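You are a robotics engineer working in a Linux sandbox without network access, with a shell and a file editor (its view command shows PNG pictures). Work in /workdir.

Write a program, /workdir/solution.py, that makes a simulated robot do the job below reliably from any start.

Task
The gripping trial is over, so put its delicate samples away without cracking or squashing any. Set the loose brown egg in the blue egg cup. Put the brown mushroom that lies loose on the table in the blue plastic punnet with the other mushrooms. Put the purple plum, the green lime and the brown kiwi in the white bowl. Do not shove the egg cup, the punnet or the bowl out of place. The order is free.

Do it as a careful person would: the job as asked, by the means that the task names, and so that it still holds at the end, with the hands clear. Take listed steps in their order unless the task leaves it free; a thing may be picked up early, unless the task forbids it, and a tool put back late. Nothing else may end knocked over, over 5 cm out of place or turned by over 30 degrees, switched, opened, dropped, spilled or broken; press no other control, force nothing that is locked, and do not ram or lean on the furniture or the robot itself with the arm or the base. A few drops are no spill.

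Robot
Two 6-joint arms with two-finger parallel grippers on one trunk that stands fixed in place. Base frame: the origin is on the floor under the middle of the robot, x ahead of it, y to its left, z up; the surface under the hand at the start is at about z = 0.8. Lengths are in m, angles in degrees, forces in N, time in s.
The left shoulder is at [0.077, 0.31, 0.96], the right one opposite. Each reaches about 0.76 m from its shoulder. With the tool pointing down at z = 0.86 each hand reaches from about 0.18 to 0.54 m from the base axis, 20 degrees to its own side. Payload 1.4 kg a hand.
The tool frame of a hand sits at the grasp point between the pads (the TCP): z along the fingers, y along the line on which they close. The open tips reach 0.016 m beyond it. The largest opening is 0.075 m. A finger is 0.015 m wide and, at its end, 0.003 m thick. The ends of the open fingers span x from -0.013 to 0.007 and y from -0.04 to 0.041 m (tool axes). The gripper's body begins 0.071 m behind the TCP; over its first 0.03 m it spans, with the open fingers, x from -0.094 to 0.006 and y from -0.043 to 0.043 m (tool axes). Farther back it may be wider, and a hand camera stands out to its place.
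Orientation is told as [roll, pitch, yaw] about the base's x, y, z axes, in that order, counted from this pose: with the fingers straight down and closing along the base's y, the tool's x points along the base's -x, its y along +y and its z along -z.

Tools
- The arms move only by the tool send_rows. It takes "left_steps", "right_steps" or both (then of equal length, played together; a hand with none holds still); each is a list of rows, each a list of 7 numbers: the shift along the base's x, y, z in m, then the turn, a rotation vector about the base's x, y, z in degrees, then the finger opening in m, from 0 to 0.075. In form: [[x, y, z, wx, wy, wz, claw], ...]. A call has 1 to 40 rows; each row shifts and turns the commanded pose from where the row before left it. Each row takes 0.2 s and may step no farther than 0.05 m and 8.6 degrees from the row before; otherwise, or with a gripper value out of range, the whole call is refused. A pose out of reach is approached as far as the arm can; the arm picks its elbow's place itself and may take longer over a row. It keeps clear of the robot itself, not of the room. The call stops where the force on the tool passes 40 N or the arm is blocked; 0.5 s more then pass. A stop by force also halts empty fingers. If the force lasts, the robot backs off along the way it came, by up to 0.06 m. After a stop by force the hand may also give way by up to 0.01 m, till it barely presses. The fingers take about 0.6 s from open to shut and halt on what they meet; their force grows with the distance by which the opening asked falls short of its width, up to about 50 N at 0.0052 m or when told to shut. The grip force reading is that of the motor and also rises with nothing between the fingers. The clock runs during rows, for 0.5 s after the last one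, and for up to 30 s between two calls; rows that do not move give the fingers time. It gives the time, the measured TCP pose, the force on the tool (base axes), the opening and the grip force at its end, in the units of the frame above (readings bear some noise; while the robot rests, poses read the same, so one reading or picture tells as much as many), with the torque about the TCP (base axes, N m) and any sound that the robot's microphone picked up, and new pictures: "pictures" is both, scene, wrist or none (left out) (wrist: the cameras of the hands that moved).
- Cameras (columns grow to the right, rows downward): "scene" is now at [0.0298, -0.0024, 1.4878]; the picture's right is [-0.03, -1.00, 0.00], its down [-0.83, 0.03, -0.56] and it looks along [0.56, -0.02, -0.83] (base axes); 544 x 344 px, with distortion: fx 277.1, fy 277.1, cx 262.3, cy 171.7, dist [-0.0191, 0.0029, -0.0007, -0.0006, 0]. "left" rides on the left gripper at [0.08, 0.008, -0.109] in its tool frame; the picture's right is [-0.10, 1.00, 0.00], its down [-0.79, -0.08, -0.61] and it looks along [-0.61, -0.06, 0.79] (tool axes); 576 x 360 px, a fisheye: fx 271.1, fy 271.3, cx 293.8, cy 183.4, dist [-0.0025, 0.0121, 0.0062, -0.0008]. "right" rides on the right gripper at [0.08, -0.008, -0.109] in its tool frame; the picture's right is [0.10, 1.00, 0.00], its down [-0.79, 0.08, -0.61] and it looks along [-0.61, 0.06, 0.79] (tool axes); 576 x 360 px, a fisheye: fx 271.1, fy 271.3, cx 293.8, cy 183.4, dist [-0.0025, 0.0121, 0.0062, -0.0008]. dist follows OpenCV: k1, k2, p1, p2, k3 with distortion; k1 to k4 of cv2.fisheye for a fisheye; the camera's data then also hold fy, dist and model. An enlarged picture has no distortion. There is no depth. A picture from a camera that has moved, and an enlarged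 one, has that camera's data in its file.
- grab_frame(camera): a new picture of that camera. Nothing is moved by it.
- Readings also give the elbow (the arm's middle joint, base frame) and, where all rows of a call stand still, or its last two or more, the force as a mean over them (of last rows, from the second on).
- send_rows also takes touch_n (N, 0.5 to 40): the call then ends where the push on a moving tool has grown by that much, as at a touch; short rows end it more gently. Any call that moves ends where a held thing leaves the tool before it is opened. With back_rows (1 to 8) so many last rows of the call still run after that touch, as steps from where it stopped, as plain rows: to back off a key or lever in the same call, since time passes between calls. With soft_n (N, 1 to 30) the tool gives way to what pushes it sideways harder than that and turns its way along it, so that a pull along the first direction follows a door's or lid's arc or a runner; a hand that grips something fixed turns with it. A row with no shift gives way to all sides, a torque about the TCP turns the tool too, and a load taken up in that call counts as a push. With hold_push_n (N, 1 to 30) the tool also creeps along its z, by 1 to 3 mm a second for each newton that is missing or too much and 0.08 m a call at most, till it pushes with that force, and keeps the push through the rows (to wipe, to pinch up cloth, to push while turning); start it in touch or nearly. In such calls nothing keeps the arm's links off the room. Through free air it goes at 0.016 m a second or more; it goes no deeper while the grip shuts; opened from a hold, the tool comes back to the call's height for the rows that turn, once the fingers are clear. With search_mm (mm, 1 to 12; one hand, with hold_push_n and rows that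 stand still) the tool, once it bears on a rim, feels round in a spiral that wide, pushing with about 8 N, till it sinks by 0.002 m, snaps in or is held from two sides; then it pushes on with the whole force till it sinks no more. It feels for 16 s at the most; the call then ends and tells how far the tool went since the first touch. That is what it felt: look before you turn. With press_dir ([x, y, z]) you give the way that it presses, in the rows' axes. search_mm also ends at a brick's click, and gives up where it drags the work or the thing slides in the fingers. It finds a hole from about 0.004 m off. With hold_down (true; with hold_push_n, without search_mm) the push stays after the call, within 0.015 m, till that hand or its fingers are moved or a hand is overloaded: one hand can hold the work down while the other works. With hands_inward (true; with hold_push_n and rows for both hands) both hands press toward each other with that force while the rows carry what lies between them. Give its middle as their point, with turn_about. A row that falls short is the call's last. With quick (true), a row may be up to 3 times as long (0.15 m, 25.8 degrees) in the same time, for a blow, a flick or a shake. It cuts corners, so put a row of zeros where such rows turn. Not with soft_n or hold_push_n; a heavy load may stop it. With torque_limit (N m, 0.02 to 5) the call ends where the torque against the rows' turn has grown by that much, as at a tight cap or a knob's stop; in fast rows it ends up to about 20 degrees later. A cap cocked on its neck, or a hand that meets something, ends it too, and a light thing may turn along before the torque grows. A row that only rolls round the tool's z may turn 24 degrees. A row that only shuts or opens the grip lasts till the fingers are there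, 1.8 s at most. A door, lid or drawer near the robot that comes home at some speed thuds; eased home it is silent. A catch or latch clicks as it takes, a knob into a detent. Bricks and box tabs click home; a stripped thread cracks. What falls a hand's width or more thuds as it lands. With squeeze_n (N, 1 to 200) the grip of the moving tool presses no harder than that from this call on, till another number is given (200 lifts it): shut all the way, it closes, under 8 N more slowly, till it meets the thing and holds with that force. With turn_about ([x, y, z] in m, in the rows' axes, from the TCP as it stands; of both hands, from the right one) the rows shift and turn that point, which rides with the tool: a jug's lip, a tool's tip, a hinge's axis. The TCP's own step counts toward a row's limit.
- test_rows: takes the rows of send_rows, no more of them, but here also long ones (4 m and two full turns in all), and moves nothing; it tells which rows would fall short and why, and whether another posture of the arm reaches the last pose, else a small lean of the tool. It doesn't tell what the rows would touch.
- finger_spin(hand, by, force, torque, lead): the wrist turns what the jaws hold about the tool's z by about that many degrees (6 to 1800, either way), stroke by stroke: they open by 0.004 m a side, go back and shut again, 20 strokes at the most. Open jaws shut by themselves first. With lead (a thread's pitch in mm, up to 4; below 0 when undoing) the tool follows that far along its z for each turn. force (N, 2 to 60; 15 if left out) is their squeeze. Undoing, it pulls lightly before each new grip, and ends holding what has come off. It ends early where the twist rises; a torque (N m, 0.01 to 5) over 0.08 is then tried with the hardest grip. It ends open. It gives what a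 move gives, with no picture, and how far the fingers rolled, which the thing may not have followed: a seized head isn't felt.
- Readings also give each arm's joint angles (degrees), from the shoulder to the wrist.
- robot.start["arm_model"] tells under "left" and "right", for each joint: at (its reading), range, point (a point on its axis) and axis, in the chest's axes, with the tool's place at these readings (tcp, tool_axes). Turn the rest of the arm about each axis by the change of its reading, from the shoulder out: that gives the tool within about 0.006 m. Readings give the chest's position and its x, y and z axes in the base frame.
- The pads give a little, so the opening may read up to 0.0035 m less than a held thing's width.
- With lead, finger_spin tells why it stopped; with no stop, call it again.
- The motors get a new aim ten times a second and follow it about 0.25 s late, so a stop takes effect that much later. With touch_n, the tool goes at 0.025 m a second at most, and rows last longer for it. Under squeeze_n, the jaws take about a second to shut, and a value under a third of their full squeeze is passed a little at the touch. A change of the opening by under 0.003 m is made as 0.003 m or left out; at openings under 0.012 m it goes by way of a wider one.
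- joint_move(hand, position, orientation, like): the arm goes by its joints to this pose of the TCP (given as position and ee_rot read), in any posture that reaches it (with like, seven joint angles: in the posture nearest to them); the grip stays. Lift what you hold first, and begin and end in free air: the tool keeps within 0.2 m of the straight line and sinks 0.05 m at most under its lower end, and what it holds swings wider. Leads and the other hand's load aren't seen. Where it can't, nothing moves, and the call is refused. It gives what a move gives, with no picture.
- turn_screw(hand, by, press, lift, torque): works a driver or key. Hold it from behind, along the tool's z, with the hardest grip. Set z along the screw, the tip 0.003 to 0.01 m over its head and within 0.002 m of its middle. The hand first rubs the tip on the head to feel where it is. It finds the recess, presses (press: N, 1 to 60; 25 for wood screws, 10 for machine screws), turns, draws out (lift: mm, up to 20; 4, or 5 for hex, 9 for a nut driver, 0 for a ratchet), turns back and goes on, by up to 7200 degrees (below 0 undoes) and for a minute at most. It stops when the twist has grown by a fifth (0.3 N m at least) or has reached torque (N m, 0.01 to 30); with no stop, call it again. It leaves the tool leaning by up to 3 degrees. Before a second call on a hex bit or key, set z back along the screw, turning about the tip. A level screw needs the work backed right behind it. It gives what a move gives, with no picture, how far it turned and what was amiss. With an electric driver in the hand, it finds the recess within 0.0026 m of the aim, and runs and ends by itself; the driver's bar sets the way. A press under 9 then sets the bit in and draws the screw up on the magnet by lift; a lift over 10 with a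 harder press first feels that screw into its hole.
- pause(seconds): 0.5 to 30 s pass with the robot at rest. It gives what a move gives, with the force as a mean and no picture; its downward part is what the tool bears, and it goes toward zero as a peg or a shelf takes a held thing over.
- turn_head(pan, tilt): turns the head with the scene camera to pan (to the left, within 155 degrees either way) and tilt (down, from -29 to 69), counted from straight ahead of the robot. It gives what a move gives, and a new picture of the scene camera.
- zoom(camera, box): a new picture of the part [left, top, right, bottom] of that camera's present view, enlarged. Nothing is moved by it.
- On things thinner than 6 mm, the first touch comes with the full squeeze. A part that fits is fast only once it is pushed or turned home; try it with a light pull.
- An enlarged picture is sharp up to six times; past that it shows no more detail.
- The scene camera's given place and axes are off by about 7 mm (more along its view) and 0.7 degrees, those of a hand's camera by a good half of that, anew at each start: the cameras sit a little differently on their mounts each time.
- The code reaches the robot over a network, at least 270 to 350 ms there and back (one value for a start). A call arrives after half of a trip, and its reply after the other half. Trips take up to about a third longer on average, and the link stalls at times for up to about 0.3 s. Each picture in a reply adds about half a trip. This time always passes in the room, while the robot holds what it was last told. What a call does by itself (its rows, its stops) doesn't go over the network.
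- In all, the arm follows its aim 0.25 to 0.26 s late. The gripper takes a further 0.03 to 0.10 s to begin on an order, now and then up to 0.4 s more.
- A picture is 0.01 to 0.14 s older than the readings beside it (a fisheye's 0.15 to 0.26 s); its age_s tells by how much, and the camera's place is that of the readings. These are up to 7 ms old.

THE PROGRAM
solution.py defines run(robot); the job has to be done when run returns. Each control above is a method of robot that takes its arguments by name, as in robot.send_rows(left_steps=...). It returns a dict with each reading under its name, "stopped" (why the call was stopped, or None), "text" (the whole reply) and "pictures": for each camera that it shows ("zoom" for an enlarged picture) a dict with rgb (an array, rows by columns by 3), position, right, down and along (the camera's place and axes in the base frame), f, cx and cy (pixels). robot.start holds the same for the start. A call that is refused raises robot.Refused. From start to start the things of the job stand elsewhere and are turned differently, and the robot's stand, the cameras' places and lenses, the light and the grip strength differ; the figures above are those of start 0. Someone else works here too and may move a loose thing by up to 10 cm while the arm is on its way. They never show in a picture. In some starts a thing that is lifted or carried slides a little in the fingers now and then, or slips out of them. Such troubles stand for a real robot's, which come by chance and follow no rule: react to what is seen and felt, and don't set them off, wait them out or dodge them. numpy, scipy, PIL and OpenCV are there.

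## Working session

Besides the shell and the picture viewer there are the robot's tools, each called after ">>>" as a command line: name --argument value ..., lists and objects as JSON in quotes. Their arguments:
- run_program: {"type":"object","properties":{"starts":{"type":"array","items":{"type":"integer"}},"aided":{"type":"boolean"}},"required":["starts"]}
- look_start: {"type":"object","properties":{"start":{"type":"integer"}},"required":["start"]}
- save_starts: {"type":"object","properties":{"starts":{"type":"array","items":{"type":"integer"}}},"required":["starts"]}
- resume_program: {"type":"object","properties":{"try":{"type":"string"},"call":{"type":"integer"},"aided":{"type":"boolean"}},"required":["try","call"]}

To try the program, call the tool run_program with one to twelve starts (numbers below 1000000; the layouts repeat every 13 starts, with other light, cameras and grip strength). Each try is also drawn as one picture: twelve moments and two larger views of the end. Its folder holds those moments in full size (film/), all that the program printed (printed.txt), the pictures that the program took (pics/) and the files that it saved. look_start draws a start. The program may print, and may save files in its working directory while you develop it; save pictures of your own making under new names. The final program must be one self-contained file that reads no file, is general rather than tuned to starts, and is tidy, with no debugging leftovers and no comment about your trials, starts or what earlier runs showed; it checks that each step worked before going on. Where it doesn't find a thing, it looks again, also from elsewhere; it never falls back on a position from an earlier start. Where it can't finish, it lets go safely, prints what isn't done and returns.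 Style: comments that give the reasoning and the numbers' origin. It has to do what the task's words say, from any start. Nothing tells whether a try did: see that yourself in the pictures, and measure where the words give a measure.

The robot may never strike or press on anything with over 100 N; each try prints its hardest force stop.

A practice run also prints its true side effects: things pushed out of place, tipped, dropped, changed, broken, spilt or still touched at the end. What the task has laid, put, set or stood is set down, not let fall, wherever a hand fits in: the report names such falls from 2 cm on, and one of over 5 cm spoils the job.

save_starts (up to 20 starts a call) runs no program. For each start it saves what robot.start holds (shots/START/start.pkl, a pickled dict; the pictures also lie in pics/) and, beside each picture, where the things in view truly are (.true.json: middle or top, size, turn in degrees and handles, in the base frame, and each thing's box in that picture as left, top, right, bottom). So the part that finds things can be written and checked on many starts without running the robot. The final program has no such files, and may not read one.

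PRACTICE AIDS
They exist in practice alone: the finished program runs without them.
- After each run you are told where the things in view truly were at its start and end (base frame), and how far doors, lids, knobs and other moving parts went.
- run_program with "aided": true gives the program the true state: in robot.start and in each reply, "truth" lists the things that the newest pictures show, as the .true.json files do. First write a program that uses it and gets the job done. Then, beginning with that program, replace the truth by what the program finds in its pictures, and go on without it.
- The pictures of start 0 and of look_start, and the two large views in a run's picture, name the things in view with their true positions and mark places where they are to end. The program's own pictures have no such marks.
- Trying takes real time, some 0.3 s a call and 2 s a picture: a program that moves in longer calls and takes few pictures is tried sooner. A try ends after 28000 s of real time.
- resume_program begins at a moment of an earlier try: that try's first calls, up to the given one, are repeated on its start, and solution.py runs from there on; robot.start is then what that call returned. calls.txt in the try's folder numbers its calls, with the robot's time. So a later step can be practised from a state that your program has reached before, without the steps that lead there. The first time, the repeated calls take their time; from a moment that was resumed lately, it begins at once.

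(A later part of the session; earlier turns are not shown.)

```bash
cd /workdir; cat src/a_base.py src/b_see.py
```

```text
"""Put the egg in its cup, the loose mushroom in the punnet and the three fruits in the bowl.

The scene camera finds everything by colour, and known shapes are fitted to the outlines.  Grasps and
set-down poses are chosen on a height map of the table.  The hand camera measures each thing and each
vessel again from close by, because the scene camera is only good to about a centimetre and things may
be moved.  The arms cannot feel forces as small as those that shove a bowl, so all is done by sight.
"""
from dataclasses import dataclass, field, replace

import cv2
import numpy as np
from scipy import ndimage
from scipy.optimize import linear_sum_assignment
from scipy.spatial.transform import Rotation

TABLE = 0.8                       # height of the table top, from the task
UP = np.array([0.0, 0.0, 1.0])
DOWN = np.diag([-1.0, 1.0, -1.0])  # the tool's axes (columns) at roll = pitch = yaw = 0
OPEN = 0.075                      # the largest opening

EGG, MUSHROOM, PLUM, LIME, KIWI = "egg", "mushroom", "plum", "lime", "kiwi"
CUP, PUNNET, BOWL = "egg cup", "punnet", "bowl"
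FILLING = "mushroom in the punnet"
VESSELS = (PUNNET, BOWL, CUP)
HOME = {KIWI: BOWL, LIME: BOWL, PLUM: BOWL, MUSHROOM: PUNNET, EGG: CUP}


def unit(v):
    v = np.asarray(v, float)
    return v / np.linalg.norm(v, axis=-1, keepdims=True)


def turn(vector):
    """Rotation matrix of a rotation vector in radians."""
    return cv2.Rodrigues(np.asarray(vector, float))[0]


def turn_between(a, b):
    """Rotation vector in degrees that takes the axes a to the axes b."""
    return Rotation.from_matrix(b @ np.swapaxes(a, -1, -2)).as_rotvec(degrees=True)


def length(v):
    return np.linalg.norm(v, axis=-1)


def orientations(headings, pitches, rolls=(0,)):
    """Tool axes for all combinations (degrees).  The camera trails the heading; a pitch over 0 swings
    the fingers forward and the camera down; a roll tilts the line on which the fingers close."""
    grid = np.stack(np.meshgrid(headings, rolls, np.negative(pitches)), -1).reshape(-1, 3)
    return Rotation.from_euler("ZXY", grid, degrees=True).as_matrix() @ DOWN


# ---------------------------------------------------------------------------------------------------
# Shapes: clouds of surface points.  All sizes (m) are measured on the things themselves.
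# ---------------------------------------------------------------------------------------------------

def ovoid(radii, step, power=2.0, taper=0.0):
    """A rounded body about its middle; power > 2 makes it barrel-like, taper thins its +x end."""
    count = int(4 * np.pi * np.mean(radii) ** 2 / step ** 2)
    x = np.linspace(-1, 1, count)
    around = np.arange(count) * np.pi * (3 - np.sqrt(5))
    ring = np.sqrt(1 - x ** 2)
    p = np.stack([x, ring * np.cos(around), ring * np.sin(around)], 1)
    p /= ((np.abs(x) ** power + ring ** power) ** (1 / power))[:, None]
    p[:, 1:] *= 1 - taper * p[:, :1]
    return p * radii


def resample(line, step):
    """Points about `step` apart along a polyline, its corners included."""
    line = np.asarray(line, float)
    parts = [np.linspace(a, b, max(1, int(np.ceil(np.linalg.norm(b - a) / step))), endpoint=False)
             for a, b in zip(line, line[1:])]
    return np.vstack(parts + [line[-1:]])


def lathe(profile, step, core=(0.0, 0.0)):
    """A profile of (radius, height) swept round a point, or round a rectangle of half sides `core`."""
    rings = []
    for radius, height in resample(profile, step):
        around = np.linspace(0, 2 * np.pi, 4 * int(2 + 1.6 * radius / step) + 1) + 1e-6
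        way = np.stack([np.cos(around), np.sin(around)], 1)
        ring = resample(radius * way + np.sign(way) * core, step)
        rings.append(np.column_stack([ring, np.full(len(ring), height)]))
    return np.vstack(rings)


def mushroom_shape(step):
    stem = lathe([(0.0, -0.0238), (0.009, -0.0238), (0.009, -0.012)], step)
    return np.vstack([ovoid(RADII[MUSHROOM], step), stem])


# Half sizes along a thing's own x (its long axis), y and z.  A mushroom's origin is its cap's middle.
RADII = {EGG: (0.0286, 0.0211, 0.0211), MUSHROOM: (0.0230, 0.0230, 0.0138), PLUM: (0.0277, 0.0254, 0.0250),
         LIME: (0.0283, 0.0238, 0.0230), KIWI: (0.0325, 0.0260, 0.0225), FILLING: (0.019, 0.019, 0.017)}
PUNNET_CORE = (0.050, 0.075)
# Vessels as (radius, height) from the middle of the foot, up the outside to the rim and down the inside.
PROFILE = {
    CUP: [(0.0205, 0.0), (0.021, 0.003), (0.0105, 0.016), (0.0105, 0.025), (0.018, 0.029), (0.0228, 0.036),
          (0.025, 0.061), (0.0238, 0.062), (0.0225, 0.061), (0.0183, 0.048), (0.013, 0.038), (0.0, 0.031)],
    BOWL: [(0.033, 0.0), (0.033, 0.006), (0.047, 0.014), (0.060, 0.029), (0.070, 0.049), (0.0748, 0.066),
           (0.073, 0.068), (0.071, 0.066), (0.066, 0.049), (0.056, 0.031), (0.044, 0.018), (0.030, 0.011),
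           (0.0, 0.011)],
    PUNNET: [(0.005, 0.0), (0.011, 0.046), (0.015, 0.046), (0.015, 0.050), (0.009, 0.050), (0.003, 0.003)],
}
RIM = {name: max(height for _, height in profile) for name, profile in PROFILE.items()}
WAIST = -0.0045   # the egg's own x at which it is widest
EGG_SEAT = 0.064  # height of that waist in the cup, whichever end is down
SHAPES = {
    EGG: lambda step: ovoid(RADII[EGG], step, taper=0.17),
    MUSHROOM: mushroom_shape,
    PLUM: lambda step: ovoid(RADII[PLUM], step, power=2.4),
    LIME: lambda step: ovoid(RADII[LIME], step, power=2.6),
    KIWI: lambda step: ovoid(RADII[KIWI], step, power=2.9),
    FILLING: lambda step: ovoid(RADII[FILLING], step),
    CUP: lambda step: lathe(PROFILE[CUP], step),
    BOWL: lambda step: lathe(PROFILE[BOWL], step),
    PUNNET: lambda step: lathe(PROFILE[PUNNET], step, PUNNET_CORE),
}
DENSE = {name: shape(0.0015) for name, shape in SHAPES.items()}   # for the height map
SPARSE = {name: shape(0.007) for name, shape in SHAPES.items()}   # for clearances
# What is sure to show in a thing's own colour.  The mushroom's stem is white.  The walls under the rims
# mirror the wood, so that their colour may end anywhere between rim and foot.
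COLOURED = {**{name: shape(0.0025) for name, shape in SHAPES.items()}, MUSHROOM: ovoid(RADII[MUSHROOM], 0.002),
            BOWL: lathe(PROFILE[BOWL][5:8], 0.004), PUNNET: lathe(PROFILE[PUNNET][2:4], 0.007, PUNNET_CORE)}
WALLED = {name: np.vstack([COLOURED[name], SPARSE[name]]) for name in (BOWL, PUNNET)}
SILHOUETTE = {**COLOURED, **WALLED}
# Where a vessel's contents show: its mouth, and a dome over it.
MOUTH = {BOWL: lathe([(0.072, RIM[BOWL]), (0.050, RIM[BOWL] + 0.016)], 0.01),
         CUP: lathe([(0.025, RIM[CUP]), (0.020, RIM[CUP] + 0.030)], 0.01),
         PUNNET: lathe([(0.006, RIM[PUNNET])], 0.01, PUNNET_CORE)}
ROUGHNESS = {MUSHROOM: 0.001, PLUM: 0.0005, LIME: 0.0005, KIWI: 0.0005}   # against the shapes; others 0.2 mm


@dataclass
class Thing:
    name: str
    position: np.ndarray
    axes: np.ndarray = field(default_factory=lambda: np.eye(3))
    outlines: tuple = ()   # its sightings at this place, newest first

    def points(self, clouds):
        return self.position + clouds[self.name] @ self.axes.T

    def waist(self):
        """The middle of its widest part, where flat pads meet it."""
        return self.position + (self.name == EGG) * WAIST * self.axes[:, 0]

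    def out_of(self, position, axes):
        """The thing in the base frame, if it is now given in a frame with this pose."""
        return Thing(self.name, position + axes @ self.position, axes @ self.axes)

    def into(self, position, axes):
        """The thing in a frame with this pose."""
        return Thing(self.name, (self.position - position) @ axes, axes.T @ self.axes)


# A finger is a wedge.  Rows: z in the tool frame, x of its back edge, its thickness outwards.
FINGER = np.array([(0.0133, -0.0060, 0.0026), (0.0, -0.0173, 0.0045), (-0.020, -0.0300, 0.0094),
                   (-0.035, -0.0395, 0.0163), (-0.050, -0.075, 0.028), (-0.064, -0.098, 0.035)])
FINGER_FRONT = 0.007   # x of the straight edge, on the camera's side
FINGER_TIP = 0.016     # z of its rounded end
CAMERA = np.array([0.087, 0.0, -0.118])   # the middle of the hand camera's housing
LENS, LOOK = np.array([0.08, 0.0, -0.109]), unit([-0.61, 0.0, 0.79])   # its place and axis, from the task


def finger_edges(opening, side, step, rows=FINGER):
    """A finger's four long edges: front inner, front outer, back inner, back outer."""
    z, back, thick = resample(rows, step).T
    front, inner = np.full_like(z, FINGER_FRONT), np.full_like(z, opening / 2)
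    return [np.stack([x, side * y, z], 1) for x in (front, back) for y in (inner, inner + thick)]


def hand_shape(opening):
    """Surface points of the hand in the tool frame: fingers, camera on its stalk, body and wrist."""
    parts = []
    for side in (1, -1):
        edges = finger_edges(opening, side, 0.010, np.vstack([(FINGER_TIP, *FINGER[0, 1:]), FINGER[1:]]))
        parts += edges + [(edges[1] + edges[3]) / 2]
    for middle, radii, step in ((CAMERA, (0.019, 0.026, 0.019), 0.014),
                                ((-0.044, 0, -0.080), (0.058, 0.050, 0.016), 0.028),
                                ((-0.044, 0, -0.180), (0.060, 0.060, 0.060), 0.040)):
        parts.append(middle + ovoid(radii, step))
    parts.append(resample([(-0.01, 0, -0.118), (0.07, 0, -0.118)], 0.012))
    return np.vstack(parts)


class Setback(Exception):
    """A step did not work out; the job goes on from a fresh look at the table."""


# ---------------------------------------------------------------------------------------------------
# Seeing
# ---------------------------------------------------------------------------------------------------

# Colours are told as logarithms (brightness, red/green, green/blue) less those of the table's wood.
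# That takes out the light and the camera's cast, and leaves a shadow with nearly the wood's own hue.
WOOD = np.array([4.5, 0.20, 0.28])   # under neutral light
# By how much the wood's hue may differ: from that, between two cameras, and between one camera's pictures.
ANY_LIGHT, ANY_CAMERA, SAME_CAMERA = 0.3, 0.15, 0.04
TINT = {EGG: (-0.28, 0.16, 0.04), MUSHROOM: (-0.90, 0.18, 0.10), KIWI: (-0.90, 0.13, 0.35),
        LIME: (-0.70, -0.27, 0.78), PLUM: (-1.00, 0.37, -0.30), FILLING: (-0.70, 0.18, 0.10)}
TINT_SPREAD = {EGG: (0.22, 0.05, 0.05), MUSHROOM: (0.22, 0.05, 0.06), KIWI: (0.35, 0.05, 0.09),
               LIME: (0.45, 0.12, 0.30), PLUM: (0.40, 0.13, 0.13), FILLING: (0.5, 0.1, 0.15)}
CLIPPED = 240   # from this level on, red no longer keeps step with the other channels
BOWL_VIEW = TABLE + 0.135   # to a camera below this height the bowl merges with the white wall behind it


@dataclass
class Outline:
    """Rays from a camera that graze a thing, and how far the edge may be off (radians)."""
    origin: np.ndarray
    rays: np.ndarray
    blur: float
    traced: bool = False   # along the picture's edges, not along the end of a colour


@dataclass
class Lump:
    """A round part of a mask: the pixel at its middle and the radius of its largest circle in pixels."""
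    mask: np.ndarray
    middle: np.ndarray
    radius: float


def disc(radius):
    size = 2 * max(1, round(radius)) + 1
    return cv2.getStructuringElement(cv2.MORPH_ELLIPSE, (size, size))


def gap_to(mask):
    """Each pixel's distance from the mask."""
    return cv2.distanceTransform((~mask).astype(np.uint8), cv2.DIST_L2, 5)


def filled(mask, radius):
    """The mask without cracks and holes (highlights, the white inside of the cup)."""
    return ndimage.binary_fill_holes(cv2.morphologyEx(mask.astype(np.uint8), cv2.MORPH_CLOSE, disc(radius)))


def cleaned(mask, radius):
    """The same, and without specks."""
    return filled(cv2.morphologyEx(mask.astype(np.uint8), cv2.MORPH_OPEN, disc(1)), radius)


def main_parts(mask, share):
    """The connected parts of a mask that have at least this share of the largest one's area."""
    labels, _ = ndimage.label(mask)
    sizes = np.bincount(labels[mask], minlength=1)
    return mask & (sizes >= share * sizes.max())[labels]


class Picture:
    """A picture with its camera's geometry and its colours relative to the wood.

    A hand camera's place is taken from where the arm is believed to be, not from its raw readings.
    """

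    def __init__(self, data, wood, arm=None, doubt=SAME_CAMERA):
        self.arm = arm
        self.size = data["rgb"].shape[:2]
        self.f, self.centre = data["f"], np.array([data["cx"], data["cy"]])
        self.fisheye = data.get("model") == "fisheye"
        dist = list(data.get("dist", [0, 0]))
        # Radial distortion as a polynomial; the tangential part stays under half a pixel.
        self.bend = (dist[:4] if self.fisheye else dist[:2])[::-1] + [1.0]
        self.origin = np.array(data["position"])
        self.axes = np.array([data["right"], data["down"], data["along"]])
        self.held = None
        if arm:
            self.origin = arm.position + arm.twist @ (self.origin - arm.read_position) + arm.axes @ arm.mount
            self.axes = self.axes @ arm.twist.T
            self.held = arm.held and arm.held.out_of(arm.position, arm.axes)
        # Blurring tames the grain; adding 6 keeps the grain of black parts from looking like colour.
        self.blur = 0.6 + self.f / 1500
        self.rgb = cv2.GaussianBlur(data["rgb"].astype(np.float32), (0, 0), self.blur)
        logs = np.log(self.rgb + 6)
        colour = np.dstack([logs.mean(2), logs[..., 0] - logs[..., 1], logs[..., 1] - logs[..., 2]])
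        self.hand = np.zeros(self.size, bool) if arm is None else self.hand_mask()
        self.wood = self.wood_colour(colour, wood, doubt)
        self.light, self.red, self.yellow = np.moveaxis(colour - self.wood, 2, 0)

    def pixels(self, points):
        c = (np.asarray(points) - self.origin) @ self.axes.T
        off = np.hypot(c[..., 0], c[..., 1]) + 1e-9
        r = np.arctan2(off, c[..., 2]) if self.fisheye else off / np.maximum(c[..., 2], 0.2 * off)
        r = r * np.polyval(self.bend, np.minimum(r, 1.5) ** 2)
        return self.centre + self.f * c[..., :2] * (r / off)[..., None]

    def rays(self, pixels):
        p = (np.asarray(pixels, float) - self.centre) / self.f
        r = bent = length(p)[..., None] + 1e-9
        for _ in range(5):
            r = bent / np.polyval(self.bend, r ** 2)
        theta = r if self.fisheye else np.arctan(r)
        return np.concatenate([p / bent * np.sin(theta), np.cos(theta)], -1) @ self.axes

    def on_level(self, pixels, height):
        """Where the pixels' rays meet a level plane (far away for rays that do not descend)."""
        rays = self.rays(pixels)
        return self.origin + rays * (height - self.origin[2]) / np.minimum(rays[..., 2:], -0.02)

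    def scale(self, point):
        """Pixels per metre at a point."""
        way = np.asarray(point) - self.origin
        return self.f / (length(way) if self.fisheye else max(way @ self.axes[2], 0.03))

    def shows(self, points):
        """Which of the points lie in the frame and are not hidden by the hand."""
< truncated lines 311-417 >
...       contours, _ = cv2.findContours(mask.astype(np.uint8), cv2.RETR_EXTERNAL, cv2.CHAIN_APPROX_NONE)
        edge = np.vstack(contours)[:, 0]
        # The edge runs half a pixel outside the middles of the mask's last pixels.
        rays = self.rays(edge + 0.5 * unit(edge - edge.mean(0) + 1e-6))
        convex = graze(rays, rays)[0] > -2.0 / self.f
        kept = convex & self.unhidden(edge, hidden)
        count = round(80 * kept.mean())
        if count < 12:
            return None
        return Outline(self.origin, rays[kept][np.linspace(0, kept.sum() - 1, count).astype(int)], self.blur / self.f)

    def trace(self, thing, reach, hidden):
        """The smooth path of most contrast within `reach` metres of a thing's silhouette (dynamic programming)."""
        corners = cv2.convexHull(self.pixels(thing.points(SILHOUETTE)).astype(np.float32))[:, 0]
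        corners = np.vstack([corners, corners[:1]])
        way = np.concatenate([[0], np.cumsum(length(np.diff(corners, axis=0)))])
        ring = np.column_stack([np.interp(np.arange(80) * way[-1] / 80, way, part) for part in corners.T])
        outward = unit((np.roll(ring, -1, 0) - np.roll(ring, 1, 0))[:, ::-1] * [1, -1])
        reach = max(reach * self.scale(thing.position), 3)
        offsets = np.arange(-reach, reach, self.blur / 2)
        pixels = (ring[:, None] + offsets[:, None] * outward[:, None]).astype(np.float32)
        visible = self.unhidden(pixels, hidden)
        # Scaled so that a sharp edge gives its height in grey levels; grain gives about 5.
        slopes = np.gradient(cv2.remap(self.rgb, pixels, None, cv2.INTER_LINEAR), axis=1)
        contrast = 6 * visible * length(slopes)
        if thing.name in (CUP, PUNNET):   # the blue has to end there, not begin as round the cup's white inside
            contrast *= slopes[..., 0] > slopes[..., 2]
        bends = ((offsets[:, None] - offsets) / (0.35 * way[-1] / 80)) ** 2
        total, choices = np.zeros(len(offsets)), []
        for gain in np.tile(np.log1p(contrast / 8), (3, 1)):   # of three laps, the middle one has no loose ends
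            choices.append((total - bends).argmax(1))
            total = (total - bends).max(1) + gain
        path = [total.argmax()]
        for choice in choices[:0:-1]:
            path.append(choice[path[-1]])
        picks = np.arange(80), np.array(path[::-1][80:160])
        kept = contrast[picks] > 12
        if kept.sum() < max(20, 0.5 * visible[picks].sum()):
            return None
        return Outline(self.origin, self.rays(pixels[picks][kept]), self.blur / self.f, traced=True)


def assign(costs, limit):
    """The cheapest pairing of rows with columns, as {row: column}; no pair may cost more than the limit."""
    costs = np.array(costs, float)
    if not costs.size:
        return {}
    pairs = zip(*linear_sum_assignment(np.minimum(costs, limit)))
    return {row: column for row, column in pairs if costs[row, column] < limit}


def recognise(picture, things, gate):
    """Outlines of those things that show within `gate` metres of where they are expected, by name."""
    things = things + [picture.held] if picture.held else things
    things = [thing for thing in things if picture.shows(thing.points(SPARSE)).mean() > 0.2]
    distance = {thing.name: length(thing.position - picture.origin) for thing in things}
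    masks = {}

    round_ones = [thing for thing in things if thing.name in TINT]
    if round_ones:
        radii = [picture.scale(thing.position) * np.median(RADII[thing.name]) for thing in round_ones]
        lumps = picture.lumps(picture.produce(), max(3, 0.45 * min(radii)))
        # Besides its colour and place, a lump's size tells; a half hidden one may look much smaller.
        costs = [[picture.tint_misfit(lump.mask, thing.name) / 4
                  + 9 * (length(lump.middle - picture.pixels(thing.position)) / picture.scale(thing.position)
                         / gate) ** 2
                  + (np.log(lump.radius / radius) / (0.15 if lump.radius > radius else 0.3)) ** 2
                  for lump in lumps] for thing, radius in zip(round_ones, radii)]
        masks = {round_ones[i].name: lumps[j].mask for i, j in assign(costs, 16).items()}

    # Cup and punnet share one colour: each blue pixel goes to the one that is expected nearer to it.
    vessels = {thing.name: thing for thing in things if thing.name in VESSELS}
    gaps = {name: gap_to(picture.cover(thing.points(SPARSE))) / picture.scale(thing.position)
            for name, thing in vessels.items()}
    blue = cleaned(picture.blue(), picture.f / 300)
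    for name, gap in gaps.items():
        if name != BOWL:
            nearest = np.min([gaps[other] for other in gaps if other != BOWL], 0)
            masks[name] = main_parts(blue & (gap == nearest) & (gap < gate), 0.15)
        elif picture.origin[2] > BOWL_VIEW:
            masks[name] = main_parts(cleaned(picture.white(), picture.f / 300) & (gap < gate), 0.15)

    outlines = {}
    for name, mask in masks.items():
        if name in (CUP, PUNNET):
            hidden = blue & ~mask
        else:
            hidden = np.any([masks[other] for other in masks if distance[other] < distance[name]]
                            + [np.zeros_like(mask)], 0)
        if name in gaps:
            hidden = hidden | (gaps[name] >= gate)
        if name != FILLING and (outline := picture.outline(mask, hidden)):
            outlines[name] = outline
    return outlines


def graze(rays, body):
    """How far each ray passes outside the silhouette of a convex body (points told from the rays' origin).

    Also gives the silhouette's outward normal and the point on the ray there.
    """
    middle = unit(body.mean(0))
    across = unit(np.cross(middle, np.eye(3)[np.abs(middle).argmin()]))
    flat = body @ np.stack([across, np.cross(middle, across)], 1) / np.maximum(body @ middle, 1e-3)[:, None]
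    first = body[cv2.convexHull(flat.astype(np.float32), returnPoints=False)[:, 0]]
    second = np.roll(first, -1, 0)
    normals = unit(np.cross(second, first) + 1e-15)
    side = (rays @ normals.T).argmax(1)
    first, second, normals = first[side], second[side], normals[side]
    before, after = length(np.cross(rays, first)), length(np.cross(rays, second))
    depth = (length(first) * after + length(second) * before + 1e-12) / (before + after + 1e-12)
    return depth * (rays * normals).sum(1), normals, depth[:, None] * rays


def edge_miss(thing, origin, rays, swell, traced):
    """The same for a thing's outline.  A colour that ends on a vessel's wall is no miss, and has no normal."""
    miss, normal, place = graze(rays, thing.points(SILHOUETTE if traced else COLOURED) - origin)
    outside = miss > swell
    if thing.name in WALLED and not traced:
        miss[outside], normal[outside], place[outside] = graze(rays[outside], thing.points(WALLED) - origin)
    telling = ~outside | (miss > swell)
    return (miss - swell) * telling, normal * telling[:, None], place


@dataclass
class Fit:
    things: list
    misses: list          # for each thing, the median miss of its newest outline (m)
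    shift: np.ndarray     # how the camera had to be moved
    twist: np.ndarray     # and turned about the pivot
    cost: float


def fit(things, spreads, pivot=np.zeros(3), camera_spread=np.zeros(6)):
    """Move and turn things, and the camera, until their shapes fill their outlines (robust Gauss-Newton).

    A spread says how far a guess may be off along and about the base's axes (m, radians).  The newest
    outlines are all from the one camera.  Older ones may be offset, so they only tell how a thing is turned.
    """
    # Each row of unknowns is a shift, a turn and a swell: a colour may end a millimetre outside or inside an
    # edge, while a traced edge is as true as the shape.
    rows = [[*camera_spread, 0.0]] + [[*spread, 0.0] for spread in spreads]
    links = []
    for i, thing in enumerate(things, 1):
        for age, outline in enumerate(thing.outlines):
            noise = 0.0003 + 0.7 * outline.blur * length(thing.position - outline.origin)
            links.append((i, len(rows) if age else 0, len(rows), outline, noise))
            swell = ROUGHNESS.get(thing.name, 0.0002) if outline.traced else 0.001
            rows.append([0.015 * bool(age)] * 3 + [0.0] * 3 + [np.hypot(noise - 0.0003, swell)])
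    spread = np.array(rows)
    x = np.zeros_like(spread)   # in units of the spreads

    def posed(i, change):
        thing = things[i - 1]
        return replace(thing, position=thing.position + change[i, :3], axes=turn(change[i, 3:6]) @ thing.axes)

    for coarse in [*np.geomspace(0.012, 0.0005, 14), 0, 0, 0, 0]:
        change = x * spread
        slopes, misses, weights, medians, cost = [], [], [], [], 0.0
        for i, camera, own, outline, noise in links:
            thing, twist, centre = posed(i, change), turn(change[camera, 3:6]), pivot + change[camera, :3]
            origin = centre + twist @ (outline.origin - pivot)
            miss, normal, place = edge_miss(thing, origin, outline.rays @ twist.T, change[own, 6], outline.traced)
            slope = np.zeros((len(miss), *x.shape))
            slope[:, i, :6] = -np.hstack([normal, np.cross(origin + place - thing.position, normal)])
            slope[:, camera, :6] = np.hstack([normal, np.cross(origin + place - centre, normal)])
            slope[:, own, 6] = -length(normal)
            # Cauchy's loss lets stray parts of an edge go; about five neighbouring rays share one error.
            tolerance = max(coarse, noise)
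            stray = 1 + (miss / (1.5 * tolerance)) ** 2
            slopes.append((slope * spread).reshape(len(miss), -1))
            misses.append(miss)
            weights.append(1 / (5 * tolerance ** 2 * stray))
            cost += 1.5 ** 2 / 5 * np.log(stray).sum()
            if camera == 0:
                medians.append(float(np.median(np.abs(miss))))
        # The same loss on the things' places lets one go that has been moved, rather than the camera.
        trust = np.ones_like(x)
        trust[1:len(things) + 1, :2] = 1 / (1 + (x[1:len(things) + 1, :2] ** 2).sum(1, keepdims=True) / 4)
        slope, miss, weight = np.vstack(slopes), np.concatenate(misses), np.concatenate(weights)
        normal_matrix = slope.T @ (weight[:, None] * slope) + np.diag(trust.ravel())
        x -= np.linalg.solve(normal_matrix, slope.T @ (weight * miss) + (trust * x).ravel()).reshape(x.shape)
    change = x * spread
    return Fit([posed(i + 1, change) for i in range(len(things))], medians, change[0, :3], turn(change[0, 3:6]),
               cost + (trust * x ** 2).sum())


def sharpened(picture, thing, outline, others):
    """A thing's outline along the picture's own edges, if they fit its shape; else the one by colour, if any.

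    Colour ends a millimetre or two inside a glossy edge, which would put the cup a centimetre too far away,
    and in an overexposed picture the egg has the wood's colour.
    """
    nearer = [other.points(SPARSE) for other in others
              if length(other.position - picture.origin) < length(thing.position - picture.origin)]
    hidden = np.any([picture.cover(points) for points in nearer if picture.shows(points).any()] + [picture.hand], 0)
    spread = np.array([0.01, 0.01, 0.01, 0.05, 0.05, 0.05]) if thing.name in VESSELS else [0.01] * 3 + [0.2] * 3
    best, most = outline, 0
    for traced in (outline, picture.trace(thing, 0.012, hidden)):
        posed = thing
        for _ in range(2):
            if traced:
                posed = fit([replace(posed, outlines=(traced,))], [spread]).things[0]
                traced = picture.trace(posed, 0.003, hidden)
        if traced:
            miss = graze(traced.rays, posed.points(SILHOUETTE) - picture.origin)[0]
            agreeing = (np.abs(miss - np.median(miss)) < 0.001).sum()
            if agreeing > max(most, 0.7 * len(miss)):
                best, most = traced, agreeing
    return best


def resting_spread(name, across):
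    """Spread of a thing that rests on the table: it can slide, and swing round unless it is round."""
    swing = {CUP: 0.0, BOWL: 0.0, MUSHROOM: 0.0, PUNNET: 0.08}.get(name, 0.4)
    tip = 0.0 if name in VESSELS else 0.1
    return np.array([across, across, 0.0003 if name in VESSELS else 0.001, tip, tip, swing])


def best_lie(thing, across):
    """Fit a thing from each way that it can lie on the table, and return the best Fit."""
    level = [(heading, 0, 0.0) for heading in range(0, 180, 45)]
    lies = {KIWI: level, LIME: level, PUNNET: [(heading, 0, 0.0) for heading in range(0, 180, 15)],
            # An egg lies with its thin end dipping by about 10 degrees, unless it leans on something.
            EGG: [(heading, dip, doubt) for heading in range(0, 360, 45)
                  for dip, doubt in ((10, 0.0), (45, 6.0), (-40, 6.0))],
            PLUM: [(0, 90, 0.0)] + [(heading, 0, 3.0) for heading in range(0, 180, 45)],
            # A mushroom that has tipped over rests on the edges of its cap and its stem.
            MUSHROOM: [(0, 0, 0.0)] + [(heading, 52, 6.0) for heading in range(0, 360, 45)]}
    fits = []
    for heading, dip, doubt in lies.get(thing.name, [(0, 0, 0.0)]):
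        axes = Rotation.from_euler("ZY", [heading, dip], degrees=True).as_matrix()
        height = TABLE - (SPARSE[thing.name] @ axes[2]).min()
        spread = resting_spread(thing.name, across)
        if doubt:
            spread[2:] = 0.002, 0.3, 0.3, 0.4
        result = fit([replace(thing, position=np.array([*thing.position[:2], height]), axes=axes)], [spread])
        fits.append(replace(result, cost=result.cost + doubt))
    return min(fits, key=lambda result: result.cost)


def camera_mount(picture, arm):
    """How far a hand camera sits from its given place (tool axes), found from the fingers' outlines.

    The score is the contrast across the expected outline: the fingers are darker than their background.
    """
    def contrast(shifts):
        total = -0.01 * ((shifts / 0.004) ** 2).sum(1)   # the mounts vary by about 4 mm
        for side in (1, -1):
            _, outer, inner, _ = finger_edges(arm.opening, side, 0.003, FINGER[:4])
            rim = np.vstack([outer[::-1], resample([(FINGER_FRONT, *inner[0, 1:]), inner[0]], 0.003)[:-1], inner])
            pixels = picture.pixels(arm.position + (rim - shifts[:, None]) @ arm.axes.T)
            outward = unit(np.gradient(pixels, axis=1)[..., ::-1] * [-side, side])
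            outside, inside = (ndimage.map_coordinates(picture.light, (pixels + way * outward).T[::-1], order=1)
                               for way in (1.5, -1.5))
            total = total + np.tanh((outside - inside) / 0.6).mean(0) / 2
        return total

    best = np.zeros(3)
    for step, reach in ((0.0015, 8), (0.0005, 3), (0.0002, 2)):
        shifts = best + step * (np.indices([2 * reach + 1] * 3).reshape(3, -1).T - reach)
        best = shifts[contrast(shifts).argmax()]
    return best
```

```bash
cd /workdir; sed -n 115,235p src/b_see.py
```

```text
        """Pixels per metre at a point."""
        way = np.asarray(point) - self.origin
        return self.f / (length(way) if self.fisheye else max(way @ self.axes[2], 0.03))

    def shows(self, points):
        """Which of the points lie in the frame and are not hidden by the hand."""
        u, v = self.pixels(points).round().astype(int).T
        inside = (u >= 0) & (u < self.size[1]) & (v >= 0) & (v < self.size[0])
        return inside & ~self.hand[v * inside, u * inside]

    def wood_colour(self, colour, wood, doubt):
        """The commonest colour, within `doubt` of a guess, among the lit pixels that look at the table.

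        A hue that is new is taken only from the strip between the floor and the mat, on which the job lies.
        A camera keeps its cast while its exposure changes, so later it is only touched up, on plenty of pixels.
        """
        near, far, least = (0.42, 0.62, 0.002) if doubt > SAME_CAMERA else (0.3, 0.8, 0.04)
        v, u = np.mgrid[0:self.size[0]:4, 0:self.size[1]:4]
        x, y, _ = np.moveaxis(self.on_level(np.stack([u, v], -1), TABLE), 2, 0)
        usable = (self.rgb[v, u, 0] < CLIPPED) & ~self.hand[v, u]
        sample = colour[v, u][usable & (x > near) & (x < far) & (np.abs(y) < 0.6)]
        for window in (ANY_LIGHT, ANY_CAMERA, 0.08, SAME_CAMERA):
            alike = sample[(np.abs(sample[:, 1:] - wood[1:]) < window).all(1)]
            if window <= doubt and len(alike) > least * u.size:
                wood = np.median(alike[alike[:, 0] >= np.percentile(alike[:, 0], 30)], 0)
        return wood

    def cover(self, points):
        """Mask of the convex body with these surface points."""
        corners = cv2.convexHull(np.clip(self.pixels(points), -3000, 3000).round().astype(np.int32))
        return cv2.fillConvexPoly(np.zeros(self.size, np.uint8), corners, 1).astype(bool)

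    def hand_mask(self):
        arm = self.arm
        parts = [np.vstack(finger_edges(arm.opening, side, 0.005, FINGER[i:i + 2]))
                 for side in (1, -1) for i in range(len(FINGER) - 1)]
        parts.append(np.array([(x, y, -0.058) for x in (FINGER_FRONT, -0.098) for y in np.linspace(-0.07, 0.07, 9)]))
        return np.any([self.cover(arm.position + part @ arm.axes.T) for part in parts], 0)

    def blue(self):
        # Blue plastic lies near (-0.75, -0.75); the bluest wall or floor stays above a sum of -0.75.
        return (self.red + self.yellow < -0.8) & (self.yellow < -0.4) & ~self.hand

    def white(self):
        # The bowl lies near (-0.15, -0.17) and is bright; shadows that come near that hue are dark.
        return (self.red < -0.06) & (self.yellow < -0.06) & (self.light > -0.45) & ~self.blue() & ~self.hand

    def produce(self):
        # Egg, mushroom, kiwi and plum are redder than wood by 0.13 or more: the edge is at half that.
        # The lime is greener than the yellow mat behind the things, and less bright.
        green = (self.yellow - 2 * self.red - 0.5 * np.maximum(self.light, 0) > 0.55) & (self.yellow > 0.05)
        brown = self.red + 0.12 * np.abs(self.yellow) * (self.red > 0.02) > 0.08
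        mask = brown | green
        if self.held:   # its side towards the palm is black
            near = gap_to(self.cover(self.held.points(SPARSE))) < 0.015 * self.scale(self.held.position)
            mask |= near & (self.light < -1.6) & ~self.blue()
        return mask & ~self.hand

    def glaring(self):
        """Where red is clipped, egg and wood look alike."""
        return (self.rgb[..., 0] > CLIPPED) & (self.red + self.yellow > -0.2)

    def bare(self):
        """Wood, lit or in shadow."""
        return (np.abs(self.red + 0.02) < 0.09) & (np.abs(self.yellow + 0.02) < 0.14) & (self.light > -1.2)

    def vacancy(self, thing):
        """The share of a thing, less a margin of 8 mm, in whose place the wood or the yellow mat shows."""
        points = thing.points(COLOURED)
        points = points - 0.008 * unit(points - points.mean(0))
        u, v = self.pixels(points[self.shows(points)]).round().astype(int).T
        # Shadows do not count: the shaded inside of a white vessel has much the same colour.
        ground = (self.yellow > -0.1) & (self.light > -0.5) & ~self.produce() & ~self.white()
        if thing.name in (EGG, CUP):
            ground &= ~self.glaring()
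        return ground[v, u].sum() / len(points)

    def lumps(self, mask, least):
        """Split a mask into round lumps of at least this radius in pixels, also where they touch.

        Each lump grows from the deepest point that is left.
        """
        mask = cleaned(mask, self.f / 300)
        labels, _ = ndimage.label(mask)
        left = gap_to(~np.pad(mask, 1))[1:-1, 1:-1].copy()
        v, u = np.indices(self.size, np.float32)
        seeds = []
        while len(seeds) < 24 and left.max() >= least:
            row, column = np.unravel_index(left.argmax(), self.size)
            radius, own = float(left[row, column]), labels == labels[row, column]
            gap = np.hypot(u - column, v - row) - radius
            left[own & (gap < 0.2 * radius + 0.6 * left)] = 0
            seeds.append((np.where(own & (gap < 0.8 * radius), gap, np.inf), np.array([column, row]), radius))
        nearest = np.min([gap for gap, _, _ in seeds] + [np.full(self.size, 1e9)], 0)
        return [Lump(gap == nearest, middle, radius) for gap, middle, radius in seeds]

    def tint_misfit(self, mask, name):
        """How unlike the named thing's colour a lump is, in squared standard deviations."""
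        if self.held and name == self.held.name:
            return 0.0
        tint = np.array([np.median(channel[mask]) for channel in (self.light, self.red, self.yellow)])
        return float((((tint - TINT[name]) / TINT_SPREAD[name]) ** 2).sum())

    def unhidden(self, pixels, hidden):
        """Which pixels are clear of the frame, the hand and the hidden part, by what their outlines may be off."""
        gap = gap_to(np.pad((self.hand | hidden)[1:-1, 1:-1], 1, constant_values=True))
        return ndimage.map_coordinates(gap, np.moveaxis(pixels, -1, 0)[::-1], order=0) > 2 + self.f / 110

    def outline(self, mask, hidden=False):
        """The mask's true edge: not where the hand, the frame or something hidden cuts it, nor its dents."""
        if mask.sum() < 20:
            return None
        contours, _ = cv2.findContours(mask.astype(np.uint8), cv2.RETR_EXTERNAL, cv2.CHAIN_APPROX_NONE)
        edge = np.vstack(contours)[:, 0]
        # The edge runs half a pixel outside the middles of the mask's last pixels.
        rays = self.rays(edge + 0.5 * unit(edge - edge.mean(0) + 1e-6))
        convex = graze(rays, rays)[0] > -2.0 / self.f
        kept = convex & self.unhidden(edge, hidden)
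        count = round(80 * kept.mean())
        if count < 12:
            return None
```

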